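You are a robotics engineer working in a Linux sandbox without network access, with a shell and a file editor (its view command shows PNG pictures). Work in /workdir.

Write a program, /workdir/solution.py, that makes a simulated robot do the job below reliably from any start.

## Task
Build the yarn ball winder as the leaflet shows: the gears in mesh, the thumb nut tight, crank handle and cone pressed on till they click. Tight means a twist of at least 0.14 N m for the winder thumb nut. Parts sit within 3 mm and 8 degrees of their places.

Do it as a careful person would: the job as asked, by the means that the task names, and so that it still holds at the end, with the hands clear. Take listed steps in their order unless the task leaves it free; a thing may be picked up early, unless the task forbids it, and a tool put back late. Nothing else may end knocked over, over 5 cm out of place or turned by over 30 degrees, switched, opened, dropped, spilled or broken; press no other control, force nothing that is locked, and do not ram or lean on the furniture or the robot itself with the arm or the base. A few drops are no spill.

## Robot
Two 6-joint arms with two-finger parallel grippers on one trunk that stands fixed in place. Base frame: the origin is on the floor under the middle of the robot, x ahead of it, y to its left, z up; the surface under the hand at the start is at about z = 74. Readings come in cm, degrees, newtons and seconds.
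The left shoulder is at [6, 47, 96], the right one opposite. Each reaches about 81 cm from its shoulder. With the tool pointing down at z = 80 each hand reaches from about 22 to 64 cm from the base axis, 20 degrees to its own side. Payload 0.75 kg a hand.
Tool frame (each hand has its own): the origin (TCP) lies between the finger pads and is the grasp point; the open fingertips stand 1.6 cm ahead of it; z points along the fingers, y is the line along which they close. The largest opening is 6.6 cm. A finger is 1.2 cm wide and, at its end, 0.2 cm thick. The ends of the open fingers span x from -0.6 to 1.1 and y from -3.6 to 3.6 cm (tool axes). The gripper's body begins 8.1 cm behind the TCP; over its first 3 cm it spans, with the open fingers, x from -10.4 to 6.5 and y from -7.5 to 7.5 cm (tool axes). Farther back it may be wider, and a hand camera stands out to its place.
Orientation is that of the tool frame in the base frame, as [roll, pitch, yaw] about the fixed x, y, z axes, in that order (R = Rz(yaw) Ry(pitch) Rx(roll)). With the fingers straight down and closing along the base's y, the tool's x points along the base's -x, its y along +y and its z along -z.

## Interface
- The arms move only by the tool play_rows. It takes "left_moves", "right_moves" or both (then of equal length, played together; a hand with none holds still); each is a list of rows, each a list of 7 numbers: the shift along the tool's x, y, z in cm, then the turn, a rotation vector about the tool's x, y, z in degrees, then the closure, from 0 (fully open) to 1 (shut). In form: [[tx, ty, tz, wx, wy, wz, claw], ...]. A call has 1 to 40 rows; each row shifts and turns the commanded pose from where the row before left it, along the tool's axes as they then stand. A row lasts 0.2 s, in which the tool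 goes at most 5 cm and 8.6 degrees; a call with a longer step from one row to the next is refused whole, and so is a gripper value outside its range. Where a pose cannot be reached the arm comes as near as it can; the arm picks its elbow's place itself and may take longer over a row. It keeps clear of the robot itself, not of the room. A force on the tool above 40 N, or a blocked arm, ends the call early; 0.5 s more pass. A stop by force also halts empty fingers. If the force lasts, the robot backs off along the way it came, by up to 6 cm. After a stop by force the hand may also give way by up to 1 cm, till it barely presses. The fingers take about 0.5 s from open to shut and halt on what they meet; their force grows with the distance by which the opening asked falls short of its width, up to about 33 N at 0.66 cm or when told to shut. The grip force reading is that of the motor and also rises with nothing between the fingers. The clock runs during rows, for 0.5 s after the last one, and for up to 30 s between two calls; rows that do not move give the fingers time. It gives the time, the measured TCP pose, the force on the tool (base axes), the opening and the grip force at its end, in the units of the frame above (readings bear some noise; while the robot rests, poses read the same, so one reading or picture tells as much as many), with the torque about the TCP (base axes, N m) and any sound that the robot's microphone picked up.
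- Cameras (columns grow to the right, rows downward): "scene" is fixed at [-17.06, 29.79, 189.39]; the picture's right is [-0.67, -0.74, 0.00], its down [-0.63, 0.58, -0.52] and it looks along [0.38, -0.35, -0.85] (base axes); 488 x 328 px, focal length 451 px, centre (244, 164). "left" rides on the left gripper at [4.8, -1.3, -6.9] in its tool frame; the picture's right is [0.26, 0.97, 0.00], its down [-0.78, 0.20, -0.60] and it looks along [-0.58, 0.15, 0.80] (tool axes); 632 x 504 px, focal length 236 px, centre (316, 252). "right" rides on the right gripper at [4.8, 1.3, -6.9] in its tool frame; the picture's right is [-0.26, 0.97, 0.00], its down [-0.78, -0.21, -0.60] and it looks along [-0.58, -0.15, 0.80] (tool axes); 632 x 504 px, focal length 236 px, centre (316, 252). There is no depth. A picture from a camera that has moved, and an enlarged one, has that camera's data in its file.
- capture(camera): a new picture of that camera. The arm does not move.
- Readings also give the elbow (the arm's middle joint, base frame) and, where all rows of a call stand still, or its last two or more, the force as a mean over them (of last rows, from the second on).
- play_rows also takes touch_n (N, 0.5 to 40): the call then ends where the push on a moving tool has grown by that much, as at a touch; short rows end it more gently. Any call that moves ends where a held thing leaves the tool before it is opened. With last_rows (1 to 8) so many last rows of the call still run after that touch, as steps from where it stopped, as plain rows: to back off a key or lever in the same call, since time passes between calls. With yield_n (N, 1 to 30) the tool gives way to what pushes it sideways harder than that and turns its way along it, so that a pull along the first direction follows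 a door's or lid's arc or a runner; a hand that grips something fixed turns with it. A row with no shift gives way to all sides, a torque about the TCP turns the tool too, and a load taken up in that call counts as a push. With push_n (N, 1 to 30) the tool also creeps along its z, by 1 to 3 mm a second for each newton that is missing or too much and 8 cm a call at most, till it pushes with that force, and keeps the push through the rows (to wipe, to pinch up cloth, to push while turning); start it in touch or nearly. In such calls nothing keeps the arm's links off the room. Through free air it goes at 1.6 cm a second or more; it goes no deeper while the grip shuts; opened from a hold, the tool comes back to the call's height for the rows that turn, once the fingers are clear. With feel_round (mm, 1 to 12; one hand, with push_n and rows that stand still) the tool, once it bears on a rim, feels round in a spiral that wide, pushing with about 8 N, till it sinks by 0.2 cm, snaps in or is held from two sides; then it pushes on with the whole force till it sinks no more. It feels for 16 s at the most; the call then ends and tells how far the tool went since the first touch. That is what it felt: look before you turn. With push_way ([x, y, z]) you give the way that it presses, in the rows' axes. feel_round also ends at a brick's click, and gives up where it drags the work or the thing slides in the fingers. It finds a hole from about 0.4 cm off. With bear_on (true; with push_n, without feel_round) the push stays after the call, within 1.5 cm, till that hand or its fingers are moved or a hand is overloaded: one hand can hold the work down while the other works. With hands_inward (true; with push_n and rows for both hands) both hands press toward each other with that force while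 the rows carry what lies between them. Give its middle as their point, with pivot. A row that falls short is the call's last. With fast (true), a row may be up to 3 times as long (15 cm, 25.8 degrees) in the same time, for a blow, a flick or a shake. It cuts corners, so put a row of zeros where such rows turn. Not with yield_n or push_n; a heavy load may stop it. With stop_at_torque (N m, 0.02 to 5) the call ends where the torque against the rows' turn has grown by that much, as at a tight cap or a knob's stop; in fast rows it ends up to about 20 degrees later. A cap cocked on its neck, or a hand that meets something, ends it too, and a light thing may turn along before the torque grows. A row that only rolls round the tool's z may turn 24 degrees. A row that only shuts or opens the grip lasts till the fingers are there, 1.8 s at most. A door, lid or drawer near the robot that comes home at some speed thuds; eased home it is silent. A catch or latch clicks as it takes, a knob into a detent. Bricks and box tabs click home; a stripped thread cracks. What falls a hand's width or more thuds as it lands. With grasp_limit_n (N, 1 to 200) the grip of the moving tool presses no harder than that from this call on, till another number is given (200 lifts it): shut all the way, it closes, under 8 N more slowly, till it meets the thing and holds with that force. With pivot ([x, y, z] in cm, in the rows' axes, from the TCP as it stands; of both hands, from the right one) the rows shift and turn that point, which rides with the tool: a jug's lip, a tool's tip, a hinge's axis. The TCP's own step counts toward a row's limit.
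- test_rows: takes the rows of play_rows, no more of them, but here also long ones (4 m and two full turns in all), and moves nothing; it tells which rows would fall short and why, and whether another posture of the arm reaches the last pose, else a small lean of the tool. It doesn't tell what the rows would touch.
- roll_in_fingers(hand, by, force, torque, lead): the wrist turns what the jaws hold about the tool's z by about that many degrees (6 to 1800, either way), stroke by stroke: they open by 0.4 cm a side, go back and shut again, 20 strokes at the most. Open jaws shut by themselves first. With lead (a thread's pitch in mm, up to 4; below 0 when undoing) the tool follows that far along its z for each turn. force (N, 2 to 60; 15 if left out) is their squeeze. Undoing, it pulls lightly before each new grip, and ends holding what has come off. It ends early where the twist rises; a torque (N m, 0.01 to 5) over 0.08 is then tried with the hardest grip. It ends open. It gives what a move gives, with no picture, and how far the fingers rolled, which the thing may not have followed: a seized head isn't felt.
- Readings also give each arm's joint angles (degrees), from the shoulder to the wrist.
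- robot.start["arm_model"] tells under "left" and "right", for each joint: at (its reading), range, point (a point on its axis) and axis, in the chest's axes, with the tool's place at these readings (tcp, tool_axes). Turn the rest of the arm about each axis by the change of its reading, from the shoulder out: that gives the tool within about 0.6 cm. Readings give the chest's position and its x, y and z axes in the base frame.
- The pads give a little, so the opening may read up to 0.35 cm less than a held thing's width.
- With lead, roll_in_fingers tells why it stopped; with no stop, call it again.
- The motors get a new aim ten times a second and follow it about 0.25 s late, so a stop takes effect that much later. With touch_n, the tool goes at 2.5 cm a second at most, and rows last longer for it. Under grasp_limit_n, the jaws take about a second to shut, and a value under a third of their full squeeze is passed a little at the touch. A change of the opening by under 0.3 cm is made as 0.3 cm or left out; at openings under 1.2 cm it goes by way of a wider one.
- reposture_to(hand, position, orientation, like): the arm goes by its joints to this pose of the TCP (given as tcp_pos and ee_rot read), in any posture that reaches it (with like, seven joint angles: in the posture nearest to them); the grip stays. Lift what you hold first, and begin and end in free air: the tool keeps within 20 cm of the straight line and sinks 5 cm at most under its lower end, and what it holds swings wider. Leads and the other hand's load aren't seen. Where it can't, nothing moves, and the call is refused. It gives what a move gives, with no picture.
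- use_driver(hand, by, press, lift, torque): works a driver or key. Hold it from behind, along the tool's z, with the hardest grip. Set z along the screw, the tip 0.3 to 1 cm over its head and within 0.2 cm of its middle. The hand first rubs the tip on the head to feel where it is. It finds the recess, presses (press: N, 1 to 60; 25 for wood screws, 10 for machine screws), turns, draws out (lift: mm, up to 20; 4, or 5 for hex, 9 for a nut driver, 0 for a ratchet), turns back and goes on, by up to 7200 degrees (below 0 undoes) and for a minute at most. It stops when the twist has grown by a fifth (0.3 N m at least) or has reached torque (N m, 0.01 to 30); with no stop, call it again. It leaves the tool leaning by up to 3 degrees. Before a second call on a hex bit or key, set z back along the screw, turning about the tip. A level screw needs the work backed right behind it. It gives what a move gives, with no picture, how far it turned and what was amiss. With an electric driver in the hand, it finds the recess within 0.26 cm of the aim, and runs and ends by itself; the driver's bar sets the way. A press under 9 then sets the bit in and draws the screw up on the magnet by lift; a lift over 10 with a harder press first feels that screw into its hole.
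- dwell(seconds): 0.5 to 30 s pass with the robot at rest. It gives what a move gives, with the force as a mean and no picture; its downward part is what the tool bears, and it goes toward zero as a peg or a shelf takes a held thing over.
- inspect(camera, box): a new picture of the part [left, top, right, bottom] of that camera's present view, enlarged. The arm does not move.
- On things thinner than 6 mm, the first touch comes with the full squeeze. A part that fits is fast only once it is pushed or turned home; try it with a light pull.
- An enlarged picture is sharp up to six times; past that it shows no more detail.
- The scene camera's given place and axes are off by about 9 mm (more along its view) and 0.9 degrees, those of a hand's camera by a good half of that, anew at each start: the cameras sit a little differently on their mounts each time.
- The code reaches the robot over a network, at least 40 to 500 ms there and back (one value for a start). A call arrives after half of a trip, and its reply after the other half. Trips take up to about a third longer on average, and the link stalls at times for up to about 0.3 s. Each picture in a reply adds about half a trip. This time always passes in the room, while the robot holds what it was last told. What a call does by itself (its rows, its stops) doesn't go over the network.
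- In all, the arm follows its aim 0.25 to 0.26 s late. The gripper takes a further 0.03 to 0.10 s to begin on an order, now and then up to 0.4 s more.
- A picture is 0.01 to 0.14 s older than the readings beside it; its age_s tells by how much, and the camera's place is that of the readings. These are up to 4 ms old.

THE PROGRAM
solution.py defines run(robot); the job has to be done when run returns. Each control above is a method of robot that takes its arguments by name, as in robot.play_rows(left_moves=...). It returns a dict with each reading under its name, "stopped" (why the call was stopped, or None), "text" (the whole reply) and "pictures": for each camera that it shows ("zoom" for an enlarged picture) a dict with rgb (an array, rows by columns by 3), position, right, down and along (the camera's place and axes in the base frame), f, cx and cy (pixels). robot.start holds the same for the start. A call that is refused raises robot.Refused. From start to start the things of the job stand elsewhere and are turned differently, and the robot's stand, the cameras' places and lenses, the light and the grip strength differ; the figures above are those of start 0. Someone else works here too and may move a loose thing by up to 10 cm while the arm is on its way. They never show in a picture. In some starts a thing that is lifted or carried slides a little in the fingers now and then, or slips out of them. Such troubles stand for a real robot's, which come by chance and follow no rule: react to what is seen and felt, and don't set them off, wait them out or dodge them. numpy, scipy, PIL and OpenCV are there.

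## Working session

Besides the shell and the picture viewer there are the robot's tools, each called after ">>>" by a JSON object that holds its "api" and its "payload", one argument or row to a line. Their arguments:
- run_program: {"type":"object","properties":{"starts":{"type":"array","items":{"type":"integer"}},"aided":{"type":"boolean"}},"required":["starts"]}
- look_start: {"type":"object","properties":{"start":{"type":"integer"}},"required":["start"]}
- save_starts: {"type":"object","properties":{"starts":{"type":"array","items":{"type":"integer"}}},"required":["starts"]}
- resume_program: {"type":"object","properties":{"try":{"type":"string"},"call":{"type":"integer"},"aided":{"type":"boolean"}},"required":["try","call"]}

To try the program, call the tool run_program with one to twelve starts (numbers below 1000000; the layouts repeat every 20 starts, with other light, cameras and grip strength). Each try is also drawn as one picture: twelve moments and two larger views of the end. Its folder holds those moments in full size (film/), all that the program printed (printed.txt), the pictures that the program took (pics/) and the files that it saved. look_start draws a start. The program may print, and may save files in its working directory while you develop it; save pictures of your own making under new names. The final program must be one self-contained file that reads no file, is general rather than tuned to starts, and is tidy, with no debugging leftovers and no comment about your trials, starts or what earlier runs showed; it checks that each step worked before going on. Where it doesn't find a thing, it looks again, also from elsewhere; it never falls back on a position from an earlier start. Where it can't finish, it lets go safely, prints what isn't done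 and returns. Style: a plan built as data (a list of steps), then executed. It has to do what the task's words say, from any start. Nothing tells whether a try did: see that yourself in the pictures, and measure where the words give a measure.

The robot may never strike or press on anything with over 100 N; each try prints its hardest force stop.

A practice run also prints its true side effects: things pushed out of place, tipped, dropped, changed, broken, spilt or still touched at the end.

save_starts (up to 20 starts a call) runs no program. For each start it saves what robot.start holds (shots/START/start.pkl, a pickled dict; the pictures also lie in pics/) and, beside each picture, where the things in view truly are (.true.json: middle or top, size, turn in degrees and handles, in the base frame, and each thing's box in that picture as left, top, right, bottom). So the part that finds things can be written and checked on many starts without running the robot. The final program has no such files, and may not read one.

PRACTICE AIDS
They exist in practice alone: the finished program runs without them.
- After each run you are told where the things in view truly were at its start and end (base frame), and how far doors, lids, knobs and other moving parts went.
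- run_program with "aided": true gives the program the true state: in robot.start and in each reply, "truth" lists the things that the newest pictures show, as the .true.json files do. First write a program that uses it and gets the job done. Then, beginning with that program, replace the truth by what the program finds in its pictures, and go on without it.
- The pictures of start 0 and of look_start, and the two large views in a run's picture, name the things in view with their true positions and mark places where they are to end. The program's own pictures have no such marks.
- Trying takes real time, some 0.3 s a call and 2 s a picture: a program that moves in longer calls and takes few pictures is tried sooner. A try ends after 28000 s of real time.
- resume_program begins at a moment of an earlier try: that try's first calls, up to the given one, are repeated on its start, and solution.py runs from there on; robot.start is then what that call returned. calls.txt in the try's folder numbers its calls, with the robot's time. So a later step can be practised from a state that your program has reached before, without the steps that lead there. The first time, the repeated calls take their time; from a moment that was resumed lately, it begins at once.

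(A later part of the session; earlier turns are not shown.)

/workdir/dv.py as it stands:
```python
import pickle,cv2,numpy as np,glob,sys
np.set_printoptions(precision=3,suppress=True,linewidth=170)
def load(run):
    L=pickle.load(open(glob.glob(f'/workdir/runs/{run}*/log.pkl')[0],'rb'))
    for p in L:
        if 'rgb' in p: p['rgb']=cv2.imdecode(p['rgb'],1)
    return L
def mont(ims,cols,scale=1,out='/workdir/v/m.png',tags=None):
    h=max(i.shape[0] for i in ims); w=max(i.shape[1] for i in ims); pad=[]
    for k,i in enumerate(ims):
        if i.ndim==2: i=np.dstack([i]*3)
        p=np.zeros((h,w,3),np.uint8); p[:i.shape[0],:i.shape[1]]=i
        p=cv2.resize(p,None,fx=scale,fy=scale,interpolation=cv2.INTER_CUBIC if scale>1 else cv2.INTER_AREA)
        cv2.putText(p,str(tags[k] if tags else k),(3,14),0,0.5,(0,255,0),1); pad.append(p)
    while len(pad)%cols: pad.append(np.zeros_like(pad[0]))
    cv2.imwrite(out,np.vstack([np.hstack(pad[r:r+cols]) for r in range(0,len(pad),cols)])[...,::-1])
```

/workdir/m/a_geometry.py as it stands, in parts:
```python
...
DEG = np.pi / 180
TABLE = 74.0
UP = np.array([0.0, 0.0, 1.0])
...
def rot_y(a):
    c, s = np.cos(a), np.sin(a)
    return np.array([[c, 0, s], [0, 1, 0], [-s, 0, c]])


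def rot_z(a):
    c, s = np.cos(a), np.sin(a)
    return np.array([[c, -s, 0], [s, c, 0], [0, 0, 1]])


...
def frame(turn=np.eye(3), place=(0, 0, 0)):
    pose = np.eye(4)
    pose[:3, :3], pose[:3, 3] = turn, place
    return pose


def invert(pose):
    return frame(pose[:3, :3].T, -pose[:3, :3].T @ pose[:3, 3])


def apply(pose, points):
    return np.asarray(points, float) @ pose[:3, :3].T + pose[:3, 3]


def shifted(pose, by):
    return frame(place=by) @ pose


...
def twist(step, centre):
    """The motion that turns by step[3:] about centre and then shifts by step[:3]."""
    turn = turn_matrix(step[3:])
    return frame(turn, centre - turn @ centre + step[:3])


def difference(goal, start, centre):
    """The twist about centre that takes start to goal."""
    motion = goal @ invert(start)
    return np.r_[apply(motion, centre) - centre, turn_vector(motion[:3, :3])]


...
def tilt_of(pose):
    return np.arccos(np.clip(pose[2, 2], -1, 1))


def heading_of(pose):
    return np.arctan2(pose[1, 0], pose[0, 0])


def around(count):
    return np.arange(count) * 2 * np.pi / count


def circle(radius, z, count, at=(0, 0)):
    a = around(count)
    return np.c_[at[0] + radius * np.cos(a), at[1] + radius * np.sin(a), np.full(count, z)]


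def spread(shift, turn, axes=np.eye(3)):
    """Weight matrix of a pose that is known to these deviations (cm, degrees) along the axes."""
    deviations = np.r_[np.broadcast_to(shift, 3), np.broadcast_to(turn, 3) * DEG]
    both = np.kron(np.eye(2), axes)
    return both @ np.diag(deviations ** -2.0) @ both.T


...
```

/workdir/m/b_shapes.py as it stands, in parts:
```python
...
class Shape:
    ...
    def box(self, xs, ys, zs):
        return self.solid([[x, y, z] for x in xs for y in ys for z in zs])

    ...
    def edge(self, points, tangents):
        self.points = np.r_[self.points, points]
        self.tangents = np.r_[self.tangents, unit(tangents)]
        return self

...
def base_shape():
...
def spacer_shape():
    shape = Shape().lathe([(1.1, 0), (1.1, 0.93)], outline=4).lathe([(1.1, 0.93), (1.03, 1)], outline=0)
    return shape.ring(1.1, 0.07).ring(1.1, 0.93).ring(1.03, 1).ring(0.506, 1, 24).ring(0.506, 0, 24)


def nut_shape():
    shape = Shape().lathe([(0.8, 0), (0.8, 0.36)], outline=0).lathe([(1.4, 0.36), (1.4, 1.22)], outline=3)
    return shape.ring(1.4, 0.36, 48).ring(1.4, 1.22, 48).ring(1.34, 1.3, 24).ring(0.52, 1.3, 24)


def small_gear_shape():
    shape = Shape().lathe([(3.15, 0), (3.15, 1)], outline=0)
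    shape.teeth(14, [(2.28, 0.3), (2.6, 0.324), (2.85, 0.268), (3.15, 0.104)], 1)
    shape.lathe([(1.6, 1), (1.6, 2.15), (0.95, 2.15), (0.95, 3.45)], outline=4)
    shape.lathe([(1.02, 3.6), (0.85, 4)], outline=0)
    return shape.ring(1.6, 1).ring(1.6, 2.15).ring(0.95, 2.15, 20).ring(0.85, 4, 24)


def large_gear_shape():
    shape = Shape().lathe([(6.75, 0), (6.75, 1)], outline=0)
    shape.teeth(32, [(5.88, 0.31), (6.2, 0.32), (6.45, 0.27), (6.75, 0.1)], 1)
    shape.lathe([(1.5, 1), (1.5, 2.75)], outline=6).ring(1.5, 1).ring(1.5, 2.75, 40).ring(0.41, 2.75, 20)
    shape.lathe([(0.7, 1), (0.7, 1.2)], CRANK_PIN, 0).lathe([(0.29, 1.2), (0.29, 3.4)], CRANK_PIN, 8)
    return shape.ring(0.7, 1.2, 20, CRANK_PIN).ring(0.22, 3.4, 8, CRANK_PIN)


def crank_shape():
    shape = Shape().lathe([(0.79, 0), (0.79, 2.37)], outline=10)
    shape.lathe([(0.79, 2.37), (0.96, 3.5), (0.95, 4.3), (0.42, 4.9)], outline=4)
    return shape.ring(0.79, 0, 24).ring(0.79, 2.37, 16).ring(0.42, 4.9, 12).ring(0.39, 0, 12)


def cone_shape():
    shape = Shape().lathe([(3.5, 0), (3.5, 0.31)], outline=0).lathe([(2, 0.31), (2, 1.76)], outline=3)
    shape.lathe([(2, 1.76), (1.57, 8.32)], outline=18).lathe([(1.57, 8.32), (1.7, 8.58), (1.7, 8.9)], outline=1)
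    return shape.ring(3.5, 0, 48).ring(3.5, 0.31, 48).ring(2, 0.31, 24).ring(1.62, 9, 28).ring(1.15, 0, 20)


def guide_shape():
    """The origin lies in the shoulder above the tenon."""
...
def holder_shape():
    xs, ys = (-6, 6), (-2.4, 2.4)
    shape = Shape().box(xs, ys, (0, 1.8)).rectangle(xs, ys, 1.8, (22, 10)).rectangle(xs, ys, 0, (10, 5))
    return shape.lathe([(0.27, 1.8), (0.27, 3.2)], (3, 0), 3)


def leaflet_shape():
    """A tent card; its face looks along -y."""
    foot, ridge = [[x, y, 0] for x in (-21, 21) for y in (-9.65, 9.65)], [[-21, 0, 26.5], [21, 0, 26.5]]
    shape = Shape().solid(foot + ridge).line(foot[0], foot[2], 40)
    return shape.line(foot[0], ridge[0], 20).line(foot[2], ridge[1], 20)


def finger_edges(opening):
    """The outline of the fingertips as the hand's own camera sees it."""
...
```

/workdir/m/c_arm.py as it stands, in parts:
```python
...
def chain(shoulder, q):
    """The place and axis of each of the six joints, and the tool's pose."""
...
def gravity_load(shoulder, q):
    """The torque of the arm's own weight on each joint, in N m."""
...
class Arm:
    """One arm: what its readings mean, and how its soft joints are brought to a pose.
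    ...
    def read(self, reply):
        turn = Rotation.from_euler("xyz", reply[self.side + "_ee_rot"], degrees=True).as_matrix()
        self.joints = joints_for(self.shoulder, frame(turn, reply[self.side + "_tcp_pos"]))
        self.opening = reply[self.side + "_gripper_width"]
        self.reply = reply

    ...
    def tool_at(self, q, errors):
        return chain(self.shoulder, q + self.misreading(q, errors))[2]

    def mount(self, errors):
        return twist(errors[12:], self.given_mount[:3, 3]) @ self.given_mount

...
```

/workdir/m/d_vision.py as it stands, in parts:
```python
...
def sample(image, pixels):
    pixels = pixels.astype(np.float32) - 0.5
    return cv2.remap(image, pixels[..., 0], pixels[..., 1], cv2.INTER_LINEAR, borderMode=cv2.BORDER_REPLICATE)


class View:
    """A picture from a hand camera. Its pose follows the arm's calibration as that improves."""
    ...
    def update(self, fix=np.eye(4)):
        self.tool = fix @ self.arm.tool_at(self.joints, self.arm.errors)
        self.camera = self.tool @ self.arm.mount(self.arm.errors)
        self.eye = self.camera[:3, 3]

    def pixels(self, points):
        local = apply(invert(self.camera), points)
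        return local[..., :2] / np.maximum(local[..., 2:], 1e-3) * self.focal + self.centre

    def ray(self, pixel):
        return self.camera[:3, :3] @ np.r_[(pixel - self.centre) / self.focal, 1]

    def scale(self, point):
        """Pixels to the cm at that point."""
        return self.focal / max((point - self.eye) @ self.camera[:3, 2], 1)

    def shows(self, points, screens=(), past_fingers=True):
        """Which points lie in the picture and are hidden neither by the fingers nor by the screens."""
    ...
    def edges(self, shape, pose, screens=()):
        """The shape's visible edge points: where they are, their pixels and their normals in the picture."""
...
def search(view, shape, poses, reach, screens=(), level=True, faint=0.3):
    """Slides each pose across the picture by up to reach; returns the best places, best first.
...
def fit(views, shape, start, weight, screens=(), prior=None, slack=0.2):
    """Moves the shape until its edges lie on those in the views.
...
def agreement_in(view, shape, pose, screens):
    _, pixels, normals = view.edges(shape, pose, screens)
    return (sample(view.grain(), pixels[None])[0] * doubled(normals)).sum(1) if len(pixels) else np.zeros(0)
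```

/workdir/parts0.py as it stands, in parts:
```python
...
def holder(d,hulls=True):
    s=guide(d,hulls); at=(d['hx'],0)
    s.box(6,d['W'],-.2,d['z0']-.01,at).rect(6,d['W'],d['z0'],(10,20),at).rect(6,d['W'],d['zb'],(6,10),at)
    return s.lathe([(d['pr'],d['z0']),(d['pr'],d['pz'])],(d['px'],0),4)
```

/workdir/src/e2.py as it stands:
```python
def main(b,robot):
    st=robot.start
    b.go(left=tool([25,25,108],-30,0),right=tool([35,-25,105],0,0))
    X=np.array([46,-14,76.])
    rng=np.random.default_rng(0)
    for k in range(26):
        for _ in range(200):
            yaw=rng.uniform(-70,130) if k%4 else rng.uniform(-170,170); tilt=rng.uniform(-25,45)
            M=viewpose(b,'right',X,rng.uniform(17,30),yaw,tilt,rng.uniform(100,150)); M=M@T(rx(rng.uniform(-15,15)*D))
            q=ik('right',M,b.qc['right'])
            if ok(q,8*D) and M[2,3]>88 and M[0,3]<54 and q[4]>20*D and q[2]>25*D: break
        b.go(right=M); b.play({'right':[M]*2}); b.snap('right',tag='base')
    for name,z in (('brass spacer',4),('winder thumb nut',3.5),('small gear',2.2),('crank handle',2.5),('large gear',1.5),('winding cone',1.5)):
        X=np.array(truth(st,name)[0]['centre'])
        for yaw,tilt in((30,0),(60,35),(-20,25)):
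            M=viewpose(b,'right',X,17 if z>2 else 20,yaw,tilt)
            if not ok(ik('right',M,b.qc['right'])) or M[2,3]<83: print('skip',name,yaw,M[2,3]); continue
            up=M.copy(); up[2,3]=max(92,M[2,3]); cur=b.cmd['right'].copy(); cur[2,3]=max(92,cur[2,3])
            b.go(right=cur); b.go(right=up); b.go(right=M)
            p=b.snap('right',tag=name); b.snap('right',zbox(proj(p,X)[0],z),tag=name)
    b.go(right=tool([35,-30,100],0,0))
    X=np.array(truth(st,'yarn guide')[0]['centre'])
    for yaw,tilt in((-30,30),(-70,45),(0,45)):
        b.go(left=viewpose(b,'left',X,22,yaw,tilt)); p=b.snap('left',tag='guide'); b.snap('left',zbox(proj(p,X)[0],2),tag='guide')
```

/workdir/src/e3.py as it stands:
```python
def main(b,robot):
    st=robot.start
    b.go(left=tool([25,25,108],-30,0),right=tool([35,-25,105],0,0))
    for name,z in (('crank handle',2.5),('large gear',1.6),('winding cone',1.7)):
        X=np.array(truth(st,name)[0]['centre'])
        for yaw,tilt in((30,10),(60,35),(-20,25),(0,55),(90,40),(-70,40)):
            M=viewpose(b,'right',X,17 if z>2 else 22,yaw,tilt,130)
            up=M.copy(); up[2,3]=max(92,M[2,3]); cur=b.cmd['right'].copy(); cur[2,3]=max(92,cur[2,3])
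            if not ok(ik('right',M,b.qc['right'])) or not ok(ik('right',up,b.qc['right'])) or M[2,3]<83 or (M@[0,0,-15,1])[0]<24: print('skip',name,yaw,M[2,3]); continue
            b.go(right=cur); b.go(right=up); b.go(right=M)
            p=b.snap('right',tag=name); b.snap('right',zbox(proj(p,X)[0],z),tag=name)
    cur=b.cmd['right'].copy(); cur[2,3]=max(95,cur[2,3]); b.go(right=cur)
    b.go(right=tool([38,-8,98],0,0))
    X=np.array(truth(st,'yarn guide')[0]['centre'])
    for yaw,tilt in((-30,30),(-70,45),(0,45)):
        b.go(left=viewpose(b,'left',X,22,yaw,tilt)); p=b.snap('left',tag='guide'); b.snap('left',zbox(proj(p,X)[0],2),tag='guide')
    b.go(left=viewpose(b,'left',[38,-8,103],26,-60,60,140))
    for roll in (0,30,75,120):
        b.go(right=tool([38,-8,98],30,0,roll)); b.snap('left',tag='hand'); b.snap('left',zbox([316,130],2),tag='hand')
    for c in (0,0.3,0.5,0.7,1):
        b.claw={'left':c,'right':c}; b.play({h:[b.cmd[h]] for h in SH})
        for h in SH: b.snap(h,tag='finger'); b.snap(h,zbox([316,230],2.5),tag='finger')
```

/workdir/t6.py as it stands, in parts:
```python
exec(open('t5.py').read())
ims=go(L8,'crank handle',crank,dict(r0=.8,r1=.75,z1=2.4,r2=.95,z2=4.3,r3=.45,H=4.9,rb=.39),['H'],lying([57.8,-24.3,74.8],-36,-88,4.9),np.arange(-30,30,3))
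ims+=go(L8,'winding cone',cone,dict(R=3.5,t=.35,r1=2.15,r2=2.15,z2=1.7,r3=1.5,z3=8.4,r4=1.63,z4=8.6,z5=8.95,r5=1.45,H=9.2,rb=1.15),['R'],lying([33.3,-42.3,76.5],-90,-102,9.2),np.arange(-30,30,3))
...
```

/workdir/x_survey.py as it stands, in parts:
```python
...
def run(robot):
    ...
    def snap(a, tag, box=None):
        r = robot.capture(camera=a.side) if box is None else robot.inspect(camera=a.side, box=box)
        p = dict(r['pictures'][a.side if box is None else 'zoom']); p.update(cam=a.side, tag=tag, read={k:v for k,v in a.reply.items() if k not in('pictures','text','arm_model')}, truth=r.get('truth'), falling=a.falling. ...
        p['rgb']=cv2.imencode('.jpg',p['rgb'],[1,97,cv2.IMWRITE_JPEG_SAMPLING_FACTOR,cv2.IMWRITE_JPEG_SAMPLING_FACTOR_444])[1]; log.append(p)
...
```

```bash
cd /workdir && cat > dv2.py <<'E'
import glob,pickle,sys,time,copy
exec(''.join(open(f).read() for f in sorted(glob.glob('/workdir/m/[a-w]_*.py'))))
from dv import mont
def loadlog(run):
    L=pickle.load(open(glob.glob(f'/workdir/runs/{run}*/log.pkl')[0],'rb'))
    for p in L:
        if 'rgb' in p: p['rgb']=cv2.imdecode(p['rgb'],1)
    return L
def stitched(L):
    T=[p for p in L if p['tag']=='tile']
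    return [{**a,'rgb':np.hstack([a['rgb'],b['rgb']]),'truth':a['truth']+b['truth']} for a,b in zip(T[::2],T[1::2])]
class FakeRobot:
    def __init__(s,L):
        s.start=dict(L[0]['read']); s.start['pictures']={}
        for h in('left','right'):
            p=[p for p in L if p.get('cam')==h][0]; s.start['pictures'][h]=p
            for k in('_ee_rot','_tcp_pos'): s.start[h+k]=p['read'][h+k]
def mkview(arms,p):
    a=arms[p['cam']]; a.read(p['read']); v=View(a,p); v.p=p; return v
def overlay(v,items,k=1,img=None):
    img=cv2.resize(v.rgb,None,fx=k,fy=k,interpolation=cv2.INTER_CUBIC) if img is None else img
    for s,M,*c in items:
        for u in v.edges(s,M)[1]: cv2.circle(img,tuple((((u*k)-.5)*16).astype(int)),10,c[0] if c else (0,255,0),-1,cv2.LINE_AA,4)
    return img
E
cat > t13.py <<'E'
exec(open('dv2.py').read())
L=loadlog('010_start29'); S=stitched(L); print([(p['f'],p['cx'],p['cy']) for p in L[:2]])
mont([p['rgb'] for p in S],2,.6)
E
python t13.py
```

```text
[(471.5, 632.0, 504.0), (471.5, 0.0, 504.0)]
```

View /workdir/v/m.png

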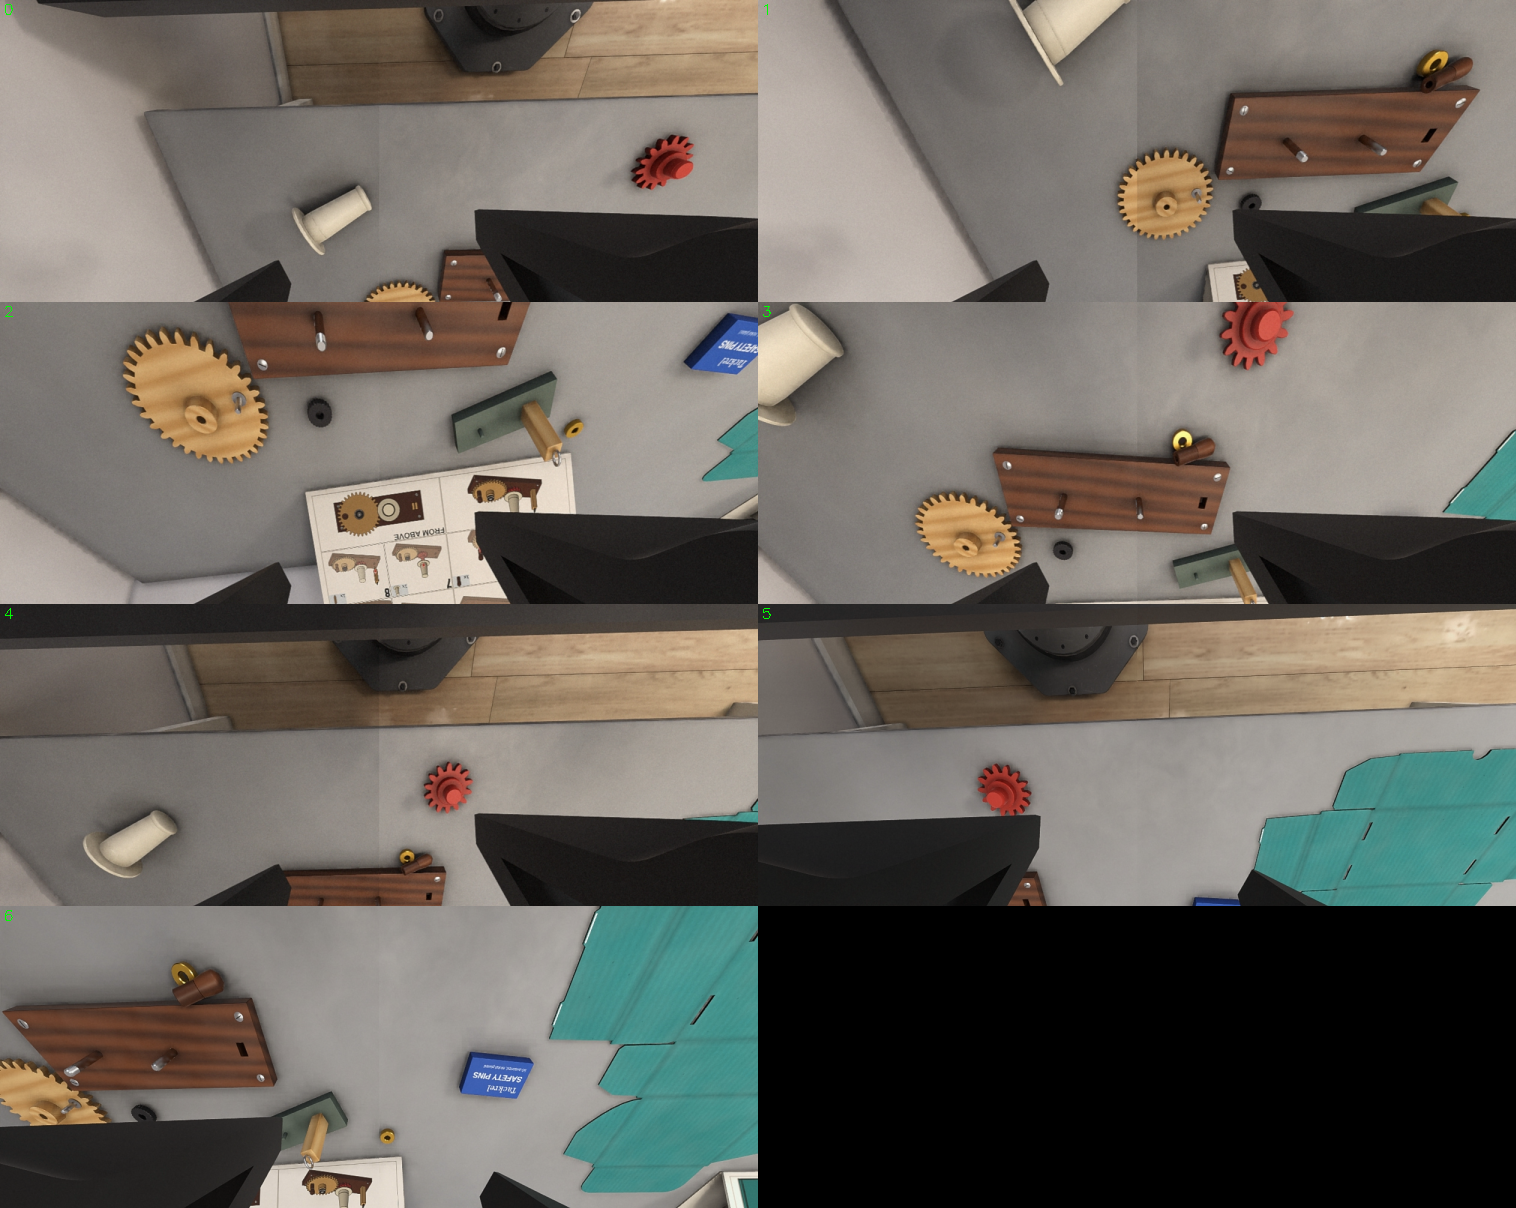

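```bash
cd /workdir/m && cat > e_things.py <<'E'

# ---------------------------------------------------------------- the things of the job

# colour: ranges of log(red / green), log(green / blue) and log(green), each relative to the table.
# size: radius of the patch of colour that gives it away. rests: how it may lie on a flat top.
# headings: the turns about the vertical worth trying. twins: turns about its own axis that look much alike.
# grip: where the fingers take it.
Kind = namedtuple("Kind", "name shape colour size rests headings twins grip", defaults=(1, None))

# height: where on the axis. width: the thing's width there. floor: the fingertips stay above this
# height of the upright thing. sides: from how many sides it can be taken. leans: of the fingers to its axis.
Grip = namedtuple("Grip", "height width floor sides leans")

BROWN = ((0.28, 1.0), (0.03, 0.8), (-3, 0.0))
TAN = ((0.1, 0.55), (0.25, 1.1), (-1, 1))
BRASS = ((-0.12, 0.6), (0.22, 3), (-1.2, 2))
RED = ((0.75, 3), (-0.4, 0.55), (-3, 0.3))
BLACK = ((-0.25, 0.25), (-0.3, 0.3), (-4, -0.25))
CREAM = ((-0.1, 0.12), (-0.02, 0.35), (0.15, 2))
GREEN = ((-0.4, -0.07), (-0.08, 0.28), (-1.6, 0.1))

UPRIGHT = [frame()]
STEEP = (0, 10, 20, 30, 40, 48)
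ANY_LEAN = (0, 12, 24, 34, 42, 48, 54, 60, 66, 74, 82, 90)


def lying(tilt, height, roll=0):
    return frame(rot_y(tilt * DEG) @ rot_z(roll * DEG), (0, 0, height))


def with_guide(holder):
    """The holder's shape with the guide standing in it."""
    guide = guide_shape()
    holder.box((-3.79, -2.21), (-0.95, 0.95), (1.8, 9.85))
    return holder.edge(apply(GUIDE_IN_HOLDER, guide.points), guide.tangents)


GUIDE_IN_HOLDER = frame(place=(-3, 0, 1.8))
BASE = Kind("base", base_shape(), BROWN, 7, UPRIGHT, around(90)[:45], 2)
LEAFLET = Kind("leaflet", leaflet_shape(), CREAM, 12, UPRIGHT, np.arange(-130, -49, 2.5) * DEG)
FULL_HOLDER = Kind("holder", with_guide(holder_shape()), GREEN, 3.2, UPRIGHT, around(60))
HOLDER = Kind("holder", holder_shape(), GREEN, 3.2, UPRIGHT, around(60))
SPACER = Kind("spacer", spacer_shape(), BRASS, 1.1, UPRIGHT, [0], 1, Grip(0.85, 2.2, 0, 24, STEEP))
NUT = Kind("thumb nut", nut_shape(), BLACK, 1.4, UPRIGHT, [0], 1, Grip(1.1, 2.8, 0.1, 24, STEEP))
SMALL_GEAR = Kind("small gear", small_gear_shape(), RED, 2.8, UPRIGHT, around(70)[:5], 1,
                  Grip(2.0, 3.2, 1.05, 28, STEEP))
LARGE_GEAR = Kind("large gear", large_gear_shape(), TAN, 6.3, UPRIGHT, around(128)[:4], 32,
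                  Grip(2.4, 3.0, 1.1, 32, STEEP))
CRANK = Kind("crank handle", crank_shape(), BROWN, 1.4, [lying(87.3, 0.79), frame()], around(36), 1,
             Grip(3.75, 1.92, 0, 24, ANY_LEAN))
CONE = Kind("cone", cone_shape(), CREAM, 3.2, [lying(102, 3.42), frame()], around(48), 1,
            Grip(6.2, 3.42, 0, 24, ANY_LEAN))
GUIDE = Kind("yarn guide", guide_shape(), TAN, 1.8, [lying(90, 0.79), lying(90, 0.95, 90)], around(48), 1,
             Grip(6.3, 1.9, 0, 4, ANY_LEAN))


class Thing:
    """A thing and where it is: on its own, or carried by an arm or by another thing."""

    def __init__(self, kind, pose):
        self.kind, self.shape, self.name = kind, kind.shape, kind.name
        self.fitted = False
        self.put(pose)

    def put(self, pose, carrier=None):
        self.carrier = carrier
        self.local = pose if carrier is None else invert(carrier.pose) @ pose

    @property
    def pose(self):
        return self.local if self.carrier is None else self.carrier.pose @ self.local

    @property
    def middle(self):
        return apply(self.pose, self.shape.middle)


def resting(kind, rest, place, heading):
    """The pose in which the thing rests with its middle over place."""
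    pose = frame(rot_z(heading)) @ rest
    return shifted(pose, place - apply(pose, kind.shape.middle) * [1, 1, 0])

E
cat > f_finding.py <<'E'

# ---------------------------------------------------------------- finding things

GRID_STEP = 0.25
GRID = np.stack(np.meshgrid(np.arange(15, 90, GRID_STEP), np.arange(-61, 30, GRID_STEP), indexing="ij"), -1)
Find = namedtuple("Find", "pose merit")


def grid_at(height, every=1):
    cells = GRID[::every, ::every]
    return np.dstack([cells, np.full(cells.shape[:2], height)])


def colours_at(view, points):
    """The colour at these points, in the terms of Kind.colour."""
    if not hasattr(view, "table_colour"):
        table = grid_at(TABLE, 6)[8:32].reshape(-1, 3)
        table = table[view.shows(table)]
        seen = sample(view.soft, view.pixels(table)[None])[0] if len(table) > 20 else view.soft.reshape(-1, 3)[::97]
        logs = 2 * np.log(seen)
        greyness = np.linalg.norm(np.diff(logs, axis=1), axis=1) + 0.3 * abs(logs[:, 1] - np.median(logs[:, 1]))
        view.table_colour = np.median(logs[greyness <= np.quantile(greyness, 0.6)], axis=0)
    logs = 2 * np.log(sample(view.soft, view.pixels(points))) - view.table_colour
    return np.stack([logs[..., 0] - logs[..., 1], logs[..., 1] - logs[..., 2], logs[..., 1]], -1)


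def likeness(view, kind, points):
    """From 0 to 1, how well the colour at these points suits the kind."""
    colours, (low, high) = colours_at(view, points), np.array(kind.colour).T
    return np.clip(np.minimum(colours - low, high - colours) / [0.08, 0.1, 0.25] + 0.5, 0, 1).prod(-1)


def patches(view, kind, screens, count):
    """The places on the table where the view has the best patches of the kind's colour and size."""
    height = TABLE + min(apply(kind.rests[0], kind.shape.middle)[2], 2 if kind is not LEAFLET else 0)
    coarse = grid_at(height, 2)
    shown = view.shows(coarse.reshape(-1, 3), screens).reshape(coarse.shape[:2]).astype(np.float32)
    shown = cv2.erode(cv2.resize(shown, GRID.shape[1::-1]), np.ones((3, 3)))
    like = (likeness(view, kind, grid_at(height)) * shown).astype(np.float32)
    sigma = kind.size / GRID_STEP
    merit = cv2.GaussianBlur(like, (0, 0), 0.55 * sigma) - 1.2 * cv2.GaussianBlur(like, (0, 0), 1.5 * sigma)
    places = []
    while len(places) < count and merit.max() > 0.04:
        place = GRID[np.unravel_index(merit.argmax(), merit.shape)]
        merit[np.linalg.norm(GRID - place, axis=2) < 1.3 * kind.size + 0.5] = 0
        places.append(np.r_[place, TABLE])
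    return places


def colour_share(view, kind, pose, screens):
    """How much of the thing, if it were there, has its colour."""
    corners = kind.shape.corners
    inner = apply(pose, np.r_[0.75 * corners + 0.25 * kind.shape.middle, 0.55 * corners + 0.45 * kind.shape.middle])
    inner = inner[view.shows(inner, screens)]
    return likeness(view, kind, inner[None]).mean() if len(inner) else 0.0


def rest_weight(kind, pose, height=0.12):
    """How firmly lying on a flat top fixes a pose. A rod may be propped up on something."""
    if tilt_of(pose) > 45 * DEG and kind is not CONE:
        return spread((3, 3, 0.5), 10)
    return spread((3, 3, height), (0.7, 0.7, 15))


def best_twin(views, kind, pose, screens):
    twins = [pose @ frame(rot_z(angle)) for angle in around(kind.twins)]
    return max(twins, key=lambda twin: sum(agreement_in(view, kind.shape, twin, screens).sum() for view in views))


def match(view, kind, place, reach, screens):
    """The best way in which the kind fits the view near place, or None."""
    fits = []
    for rest in kind.rests:
        headings = kind.headings if len(kind.rests) == 1 or tilt_of(rest) > 0 else [0]
        poses = search(view, kind.shape, [resting(kind, rest, place, h) for h in headings], reach, screens)
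        fits += [fit([view], kind.shape, pose, rest_weight(kind, pose), screens, slack=0.35)
                 for pose in poses[:1 if len(headings) < 6 else 3]]
    return max(fits, key=lambda found: found.score, default=None)


def merit_of(views, kind, pose, screens):
    """How well edges and colour agree with this pose in all the views that show the place."""
    total = weights = 0.0
    middle = apply(pose, kind.shape.middle)
    for view in views:
        sketch = apply(pose, kind.shape.corners)
        share = view.shows(sketch, screens).mean()
        if share > 0.4:
            found = fit([view], kind.shape, pose, spread((0.3, 0.3, 0.1), (0.5, 0.5, 2)), screens, slack=0.3)
            weight = share ** 2 * min(view.scale(middle) / 12, 1.5)
            total += weight * (found.score + 0.3 * colour_share(view, kind, found.pose, screens))
            weights += weight
    return total / (weights + 0.15)


def detect(views, kind, screens, extra_places=(), count=3):
    """Everything in the views that may be of this kind, the likeliest first."""
    finds = []
    for view in views:
        places = [(place, 0.6 * kind.size + 0.8) for place in patches(view, kind, screens, count)]
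        places += [(place, 5) for place in extra_places if view.shows(place[None] + UP, screens)[0]]
        for place, reach in places:
            found = match(view, kind, place, reach, screens)
            if found and found.score > 0.22:
                finds.append((found.score * min(found.count / 60, 1), found.pose))
    ranked = []
    for _, pose in sorted(finds, key=lambda item: -item[0])[:14]:
        same = [np.linalg.norm(apply(pose, kind.shape.middle) - apply(other.pose, kind.shape.middle)) < 0.5
                and pose[:3, 2] @ other.pose[:3, 2] > 0.98 and (kind.twins > 1 or pose[:3, 0] @ other.pose[:3, 0] > 0.98)
                for other in ranked]
        if not any(same):
            pose = best_twin(views, kind, pose, screens)
            ranked.append(Find(pose, merit_of(views, kind, pose, screens)))
    return sorted(ranked, key=lambda find: -find.merit)


# ---------------------------------------------------------------- calibration

# A thing's pose in the camera's frame, with its weight. fingers: the thing is the hand's own fingertips.
Sighting = namedtuple("Sighting", "arm joints seen weight fingers")

USUAL_ERRORS = np.r_[np.full(6, 1.5), 0.01, 0.15, 0.3, 1, 1, 0.01] * DEG
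USUAL_ERRORS = np.r_[USUAL_ERRORS, np.full(3, 0.4), np.full(3, 0.4 * DEG)]


def sighting(view, shape, found, fingers=False):
    """A sighting whose weight allows for what the arm's model leaves out."""
    lever = np.eye(6)
    lever[:3, 3:] = np.cross(apply(found.pose, shape.middle) - view.tool[:3, 3], np.eye(3))
    doubt = np.linalg.inv(spread(0.02, 0.25) if fingers else spread(0.06, 0.12))
    weight = np.linalg.inv(np.linalg.inv(found.weight + spread(30, 90)) + lever @ doubt @ lever.T)
    return Sighting(view.arm, view.joints, invert(view.camera) @ found.pose, weight, fingers)


def calibrate(arms, base, sightings):
    """Finds the arms' errors and the base's pose that explain all the sightings best."""
    def misfit(seen, errors, base_step):
        tool = seen.arm.tool_at(seen.joints, errors)
        pose = tool if seen.fingers else twist(base_step, base.pose[:3, 3]) @ base.pose
        centre = pose[:3, 3] if seen.fingers else apply(pose, base.shape.middle)
        return difference(tool @ seen.arm.mount(errors) @ seen.seen, pose, centre)

    for _ in range(3):
        level = difference(frame(rot_z(heading_of(base.pose)), np.r_[base.pose[:2, 3], TABLE]), base.pose,
                           base.pose[:3, 3])
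        firmness = np.r_[np.tile(USUAL_ERRORS, len(arms)), 50, 50, 0.05, 1e-4, 1e-4, 1] ** -2.0
        normal = np.diag(firmness)
        pull = firmness * np.r_[np.concatenate([-arm.errors for arm in arms]), level]
        for seen in sightings:
            columns = np.r_[18 * arms.index(seen.arm) + np.arange(18), np.arange(-6, 0)]
            miss = misfit(seen, seen.arm.errors, np.zeros(6))
            slopes = np.array([misfit(seen, seen.arm.errors + d[:18], d[18:]) - miss for d in np.eye(24) * 1e-5]) / 1e-5
            weight = seen.weight / (1 + miss @ seen.weight @ miss / 40)
            normal[np.ix_(columns, columns)] += slopes @ weight @ slopes.T
            pull[columns] -= slopes @ weight @ miss
        step = np.linalg.solve(normal, pull)
        for number, arm in enumerate(arms):
            arm.errors = arm.errors + step[18 * number:18 * number + 18]
        base.put(twist(step[-6:], base.pose[:3, 3]) @ base.pose)


def sight_fingers(views):
    """Measures the open fingertips in the mean of several like views, where only they stay sharp."""
    view = views[0]
    mean = View(view.arm, {"rgb": np.mean([other.rgb for other in views], axis=0), "f": view.focal,
                           "cx": view.centre[0], "cy": view.centre[1]})
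    shape = finger_edges(view.arm.opening)
    nearer = [shifted(mean.tool, mean.camera[:3, 2] * step) for step in np.arange(-1.8, 1.9, 0.2)]
    start = search(mean, shape, nearer, 1.5, level=False, faint=1.2)[0]
    found = fit([mean], shape, start, spread(1, 0.5), slack=0.1)
    return sighting(mean, shape, found, fingers=True), found


def sight_base(view, base, screens, reach):
    """Measures the base in a view in which it may be off by up to reach."""
    start = base.pose
    if reach > 0.5:
        turned = [twist(np.r_[0, 0, 0, 0, 0, a * DEG * reach / 5], base.middle) @ start for a in range(-8, 9, 2)]
        start = next(iter(search(view, base.shape, turned, reach, screens, level=False)), start)
    return fit([view], base.shape, start, spread(reach, reach), screens, slack=0.15 + 0.12 * reach)

E
cd .. && cat > t14.py <<'E'
exec(open('dv2.py').read())
def setup(run,cal=True,show=False):
    L=loadlog(run); rb=FakeRobot(L); arms={h:Arm(rb,h) for h in('left','right')}
    S=stitched(L)
    for p in S:
        g=np.median(p['rgb'][:,630:632].mean(1)+1,0)/np.median(p['rgb'][:,632:634].mean(1)+1,0)
        a,b=p['rgb'][:,631].astype(float)+1,p['rgb'][:,632].astype(float)+1
        p['rgb']=p['rgb'].astype(np.float32); p['rgb'][:,632:]*=np.median(a/b,0); p['rgb']=p['rgb'].clip(0,255).astype(np.uint8)
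    V=[mkview(arms,p) for p in S]; C=[mkview(arms,p) for p in L if p['tag']=='cal']
    t=time.time(); sights=[]
    for h in arms:
        s,f=sight_fingers([v for v in V if v.arm.side==h]); sights.append(s); print(h,'fingers',round(f.score,2),f.count,end=' ')
    best=None
    for v in V:
        for pl in patches(v,BASE,(),1):
            f=match(v,BASE,pl,6,())
            if f:
                f=fit([v],BASE.shape,best_twin([v],BASE,f.pose,()),spread(3,3),slack=.6)
                if best is None or f.score*f.count>best.score*best.count: best=f
    base=Thing(BASE,best.pose); print('base',best.score,best.count)
    for reach in(5,1.5,.4):
        ss=[]; fs=[]
        for v in V+(C if cal else []):
            v.update(); f=sight_base(v,base,(),reach); fs.append(f)
            if f.score>.4 and f.count>90: ss.append(sighting(v,BASE.shape,f))
        calibrate(list(arms.values()),base,sights+ss)
        if show: print(reach,[(round(float(f.score),2),f.count) for f in fs])
    for v in V+C: v.update()
    print('base',base.pose[:3,3],heading_of(base.pose)/DEG,'t',round(time.time()-t,1))
    if show:
        for h,a in arms.items(): print(h,a.errors[:12]/DEG,a.errors[12:15],a.errors[15:]/DEG)
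        for s in sights+ss:
            tool=s.arm.tool_at(s.joints,s.arm.errors); P=tool if s.fingers else base.pose; M=tool@s.arm.mount(s.arm.errors)@s.seen
            d=difference(M,P,tool[:3,3]); e=difference(M,P,P[:3,3] if s.fingers else base.middle); print(s.arm.side[0],d[:3],d[3:]/DEG,round(e@s.weight@e,1))
    return L,arms,V,C,base,sights,ss
if __name__=='__main__':
    for r in sys.argv[1:]: setup(r,show=True)
E
python t14.py 010_start20 010_start22
```

```text
left fingers 0.5 47 right fingers 0.9 54 base 0.73815554 215
5 [(0.74, 158), (0.4, 123), (0.0, 0), (0.68, 233), (0.74, 215), (0.0, 0), (0.6, 156), (0.29, 137), (0.56, 141), (0.69, 132), (0.0, 0), (0.43, 171), (0.45, 168), (0.63, 192), (0.67, 150), (0.63, 206), (0.53, 46)]
1.5 [(0.79, 141), (0.72, 98), (0.0, 0), (0.68, 233), (0.74, 213), (0.65, 84), (0.72, 157), (0.72, 124), (0.58, 139), (0.69, 132), (0.0, 0), (0.6, 167), (0.64, 164), (0.64, 214), (0.67, 150), (0.63, 206), (0.6, 45)]
0.4 [(0.8, 138), (0.72, 98), (0.0, 0), (0.68, 233), (0.74, 213), (0.42, 86), (0.72, 157), (0.72, 124), (0.58, 138), (0.69, 131), (0.0, 0), (0.6, 167), (0.64, 164), (0.64, 214), (0.67, 150), (0.62, 206), (0.07, 53)]
base [ 38.429 -11.434  74.004] -88.42850985532353 t 3.2
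left [ 2.212  1.041  0.257 -2.82   2.423 -1.402  0.    -0.025 -0.063 -3.594 -1.354 -0.   ] [ 1.29   0.346 -0.869] [ 0.859 -0.342  0.361]
right [ 0.473 -0.31  -0.13   3.026 -3.258  1.383  0.     0.03   0.013  0.372 -0.122  0.   ] [-0.682 -0.356  1.028] [ 0.412 -0.067  0.097]
l [ 0.044  0.013 -0.003] [-0.743 -0.073 -0.654] 5.3
r [-0.007  0.004  0.012] [0.09  0.053 0.017] 0.6
r [-0.179  0.068 -0.051] [ 0.061 -0.259 -0.116] 2.9
r [0.024 0.138 0.078] [-0.24   0.217 -0.035] 6.9
r [ 0.091 -0.133  0.038] [ 0.144  0.234 -0.075] 4.4
r [ 0.08  -0.101  0.019] [ 0.072  0.082 -0.036] 1.4
l [ 0.009 -0.179  0.142] [0.138 0.021 0.17 ] 7.9
r [0.003 0.059 0.049] [-0.039 -0.254  0.243] 4.0
r [-0.029 -0.091  0.066] [ 0.197 -0.061 -0.087] 2.3
r [-0.109 -0.043 -0.143] [ 0.436 -0.377  0.173] 8.6
r [-0.13   0.069 -0.13 ] [-0.406 -0.264  0.211] 6.7
r [ 0.011 -0.025  0.008] [0.151 0.071 0.041] 1.0
l [ 0.037  0.221 -0.021] [-0.232  0.293  0.002] 8.5
l [-0.177 -0.195  0.141] [ 0.627 -0.146 -0.12 ] 21.8
l [ 0.27   0.069 -0.067] [-0.139  0.473  0.067] 5.0
left fingers 0.89 62 right fingers 0.87 42 base 0.77360725 234
5 [(0.77, 82), (0.57, 224), (0.0, 0), (0.66, 234), (0.77, 234), (0.46, 83), (0.47, 77), (0.73, 124), (0.69, 182), (0.71, 133), (0.0, 0), (0.51, 173), (0.67, 180), (0.37, 180), (0.78, 52), (0.68, 223), (0.62, 67)]
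1.5 [(0.8, 125), (0.76, 225), (0.0, 0), (0.66, 234), (0.77, 234), (0.64, 14), (0.75, 51), (0.74, 127), (0.69, 182), (0.71, 133), (0.0, 0), (0.56, 186), (0.67, 180), (0.75, 136), (0.78, 51), (0.68, 223), (0.63, 67)]
0.4 [(0.8, 123), (0.76, 225), (0.0, 0), (0.66, 234), (0.77, 234), (0.43, 29), (0.24, 43), (0.74, 127), (0.69, 182), (0.71, 133), (0.0, 0), (0.55, 187), (0.67, 180), (0.75, 136), (0.78, 50), (0.68, 223), (0.44, 66)]
base [ 37.178 -17.6    73.953] -89.79230043847599 t 3.2
left [-1.737  0.306  0.397  4.007  0.21  -1.979  0.    -0.033  0.085 -0.018  0.223  0.   ] [-0.669 -0.273  0.369] [-0.462 -0.024  0.159]
right [ 0.721 -0.3    0.081 -1.635  1.94  -2.235  0.     0.036  0.05   0.152  0.161  0.   ] [ 0.428 -0.155  0.217] [-0.072  0.416 -0.377]
l [-0.001  0.001  0.002] [0.021 0.216 0.018] 0.7
r [-0.013  0.011  0.011] [ 0.005  0.031 -0.118] 1.2
r [-0.011 -0.068 -0.189] [ 0.19  -0.226 -0.046] 2.4
r [0.019 0.155 0.05 ] [-0.269  0.178  0.02 ] 6.6
r [ 0.126 -0.144  0.034] [0.187 0.263 0.001] 3.9
r [ 0.167 -0.218  0.157] [0.283 0.214 0.02 ] 4.9
r [0.021 0.098 0.079] [-0.096 -0.064  0.342] 6.0
r [ 0.01  -0.024 -0.027] [ 0.018  0.057 -0.177] 1.9
r [-0.169 -0.118 -0.08 ] [ 0.523 -0.414  0.043] 10.1
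r [-0.188 -0.051 -0.101] [-0.078 -0.301  0.05 ] 6.2
r [ 0.02  -0.058  0.054] [ 0.261  0.055 -0.01 ] 2.8
l [ 0.076  0.1   -0.05 ] [-0.296  0.203  0.026] 0.6
l [ 0.031  0.046 -0.08 ] [-0.164  0.087 -0.072] 1.0
```

```bash
cd /workdir && cat > t15.py <<'E'
__name__='x'; exec(open('t14.py').read())
ims=[]
for r in ('010_start20','010_start25'):
    L,arms,V,C,base,sights,ss=setup(r)
    for h in arms:
        vs=[v for v in C if v.arm.side==h]; v=vs[0]; m=copy.copy(v); m.rgb=np.mean([w.rgb for w in vs],0).astype(np.uint8)
        im=overlay(m,[(finger_edges(6.6),v.tool)])
        U=np.stack(np.meshgrid(np.arange(0,632,4),np.arange(0,504,4)),-1).reshape(-1,2)
        P=np.array([v.eye+v.ray(u)*40 for u in U]); k=~v.shows(P)
        for u in U[k]: im[u[1],u[0]]=(255,0,0)
        ims.append(im)
mont(ims,2,1)
E
python t15.py
```

```text
left fingers 0.5 47 right fingers 0.9 54 base 0.73815554 215
base [ 38.429 -11.434  74.004] -88.42850985532353 t 3.1
left fingers 0.86 63 right fingers 0.88 49 base 0.68581563 234
base [ 53.17  -12.072  73.983] -89.42750709205146 t 3.2
```

View /workdir/v/m.png

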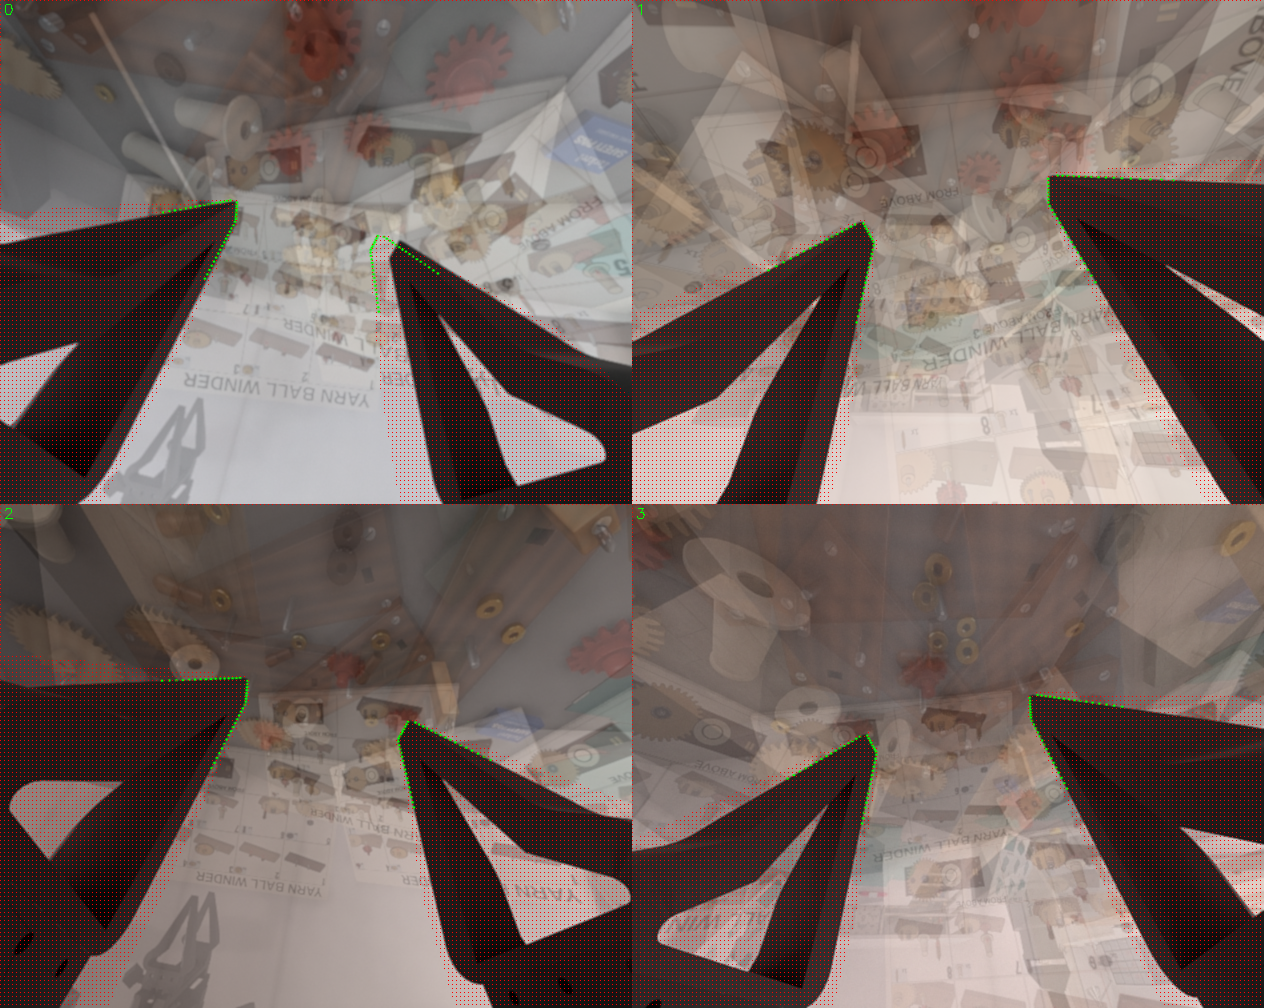

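```bash
cd /workdir && cat > t16.py <<'E'
__name__='x'; exec(open('t14.py').read())
from scipy.optimize import least_squares
data=[]
for r in ('010_start20','010_start22','010_start25','010_start29'):
    L,arms,V,C,base,sights,ss=setup(r); a=arms['right']; D=[]
    for v in V+C:
        if v.arm is not a: continue
        f=sight_base(v,base,(),.4)
        if f.score>.5 and f.count>90: D.append((v.joints,invert(v.camera)@f.pose,f.weight,v.p['falling'],gravity_load(a.shoulder,v.joints),v.tool[:3,3]))
    data.append((a,base,sights[1],D))
pickle.dump([(a.shoulder,a.given_mount,a.errors,base.pose,s.seen,D) for a,base,s,D in data],open('cal.pkl','wb'))
E
python t16.py; cat > t17.py <<'E'
exec(open('dv2.py').read())
from scipy.optimize import least_squares
data=pickle.load(open('cal.pkl','rb'))
def run(mode,show=False):
  tot=0;out=[];rs=[]
  for sh,gm,err,B,fs,D in data:
    Ws=[]
    for q,Z,W,fall,ld,tp in D:
        lever=np.eye(6); lever[:3,3:]=np.cross(B[:3,3]-tp,np.eye(3))
        Ws.append(np.linalg.cholesky(np.linalg.inv(np.linalg.inv(W)+lever@np.linalg.inv(spread(.03,.06))@lever.T)).T)
    def res(x,raw=False):
        M=twist(x[12:18],gm[:3,3])@gm; Bp=twist(np.r_[x[18:21],0,0,x[21]],B[:3,3])@B; r=[]
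        for (q,Z,W,fall,ld,tp),Lw in zip(D,Ws):
            dq=x[:6]+x[6:12]*ld
            if 'b' in mode: dq=dq+x[22:28]*np.where(fall,1,-1)
            if 'p' in mode: dq=dq+x[28:34]*np.tanh(ld/.05)
            if 'e' in mode: dq=dq+x[34:40]*np.sin(q)+x[40:46]*np.cos(q)
            if 'g' in mode: dq=dq+x[34:40]*q
            Z=Z.copy()
            if 's' in mode: Z[:3,3]*=1+x[46]
            T=chain(sh,q+dq)[2]
            if 'l' in mode: T=T@frame(place=x[47:50])
            r.append(difference(T@M@Z,Bp,T[:3,3]) if raw else Lw@difference(T@M@Z,Bp,B[:3,3]))
        if raw: return np.array(r)
        return np.r_[np.ravel(r),difference(M@fs,np.eye(4),np.zeros(3))/[.15,.03,.05,.005,.005,.005],x[:18]/USUAL_ERRORS,x[20]/.05,x[22:34]/(.3*DEG),x[34:46]/(.5*DEG),x[46]/.01,x[47:50]/.3]
    r=least_squares(res,np.r_[err,np.zeros(32)],x_scale='jac'); tot+=2*r.cost; x=r.x; rs.append(res(x,True))
    if show: print('  give',x[6:12]/DEG,'b',x[22:28]/DEG,'p',x[28:34]/DEG,'\n    e',x[34:46]/DEG,'s',x[46:],'fing',difference(twist(x[12:18],gm[:3,3])@gm@fs,np.eye(4),np.zeros(3))[:3])
  rs=np.concatenate(rs); print(mode,round(tot),len(rs)*6,np.sqrt((rs**2).mean(0))/[1,1,1,DEG,DEG,DEG])
for m in sys.argv[1:]: run(m.strip('!'),'!' in m)
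E
python t17.py . 'b!' 'p!' 'e' g 's!' l
```

```text
left fingers 0.5 47 right fingers 0.9 54 base 0.73815554 215
base [ 38.429 -11.434  74.004] -88.42850985532353 t 3.1
left fingers 0.89 62 right fingers 0.87 42 base 0.77360725 234
base [ 37.178 -17.6    73.953] -89.79230043847599 t 3.2
left fingers 0.86 63 right fingers 0.88 49 base 0.68581563 234
base [ 53.17  -12.072  73.983] -89.42750709205146 t 3.1
left fingers 0.88 56 right fingers 0.9 62 base 0.3796301 234
base [ 47.507 -16.116  73.996] 91.69056633622843 t 3.0Traceback (most recent call last):
  File "/workdir/t17.py", line 29, in <module>
    for m in sys.argv[1:]: run(m.strip('!'),'!' in m)
                           ~~~^^^^^^^^^^^^^^^^^^^^^^^
  File "/workdir/t17.py", line 28, in run
    rs=np.concatenate(rs); print(mode,round(tot),len(rs)*6,np.sqrt((rs**2).mean(0))/[1,1,1,DEG,DEG,DEG])
ValueError: all the input arrays must have same number of dimensions, but the array at index 0 has 2 dimension(s) and the array at index 3 has 1 dimension(s)
```

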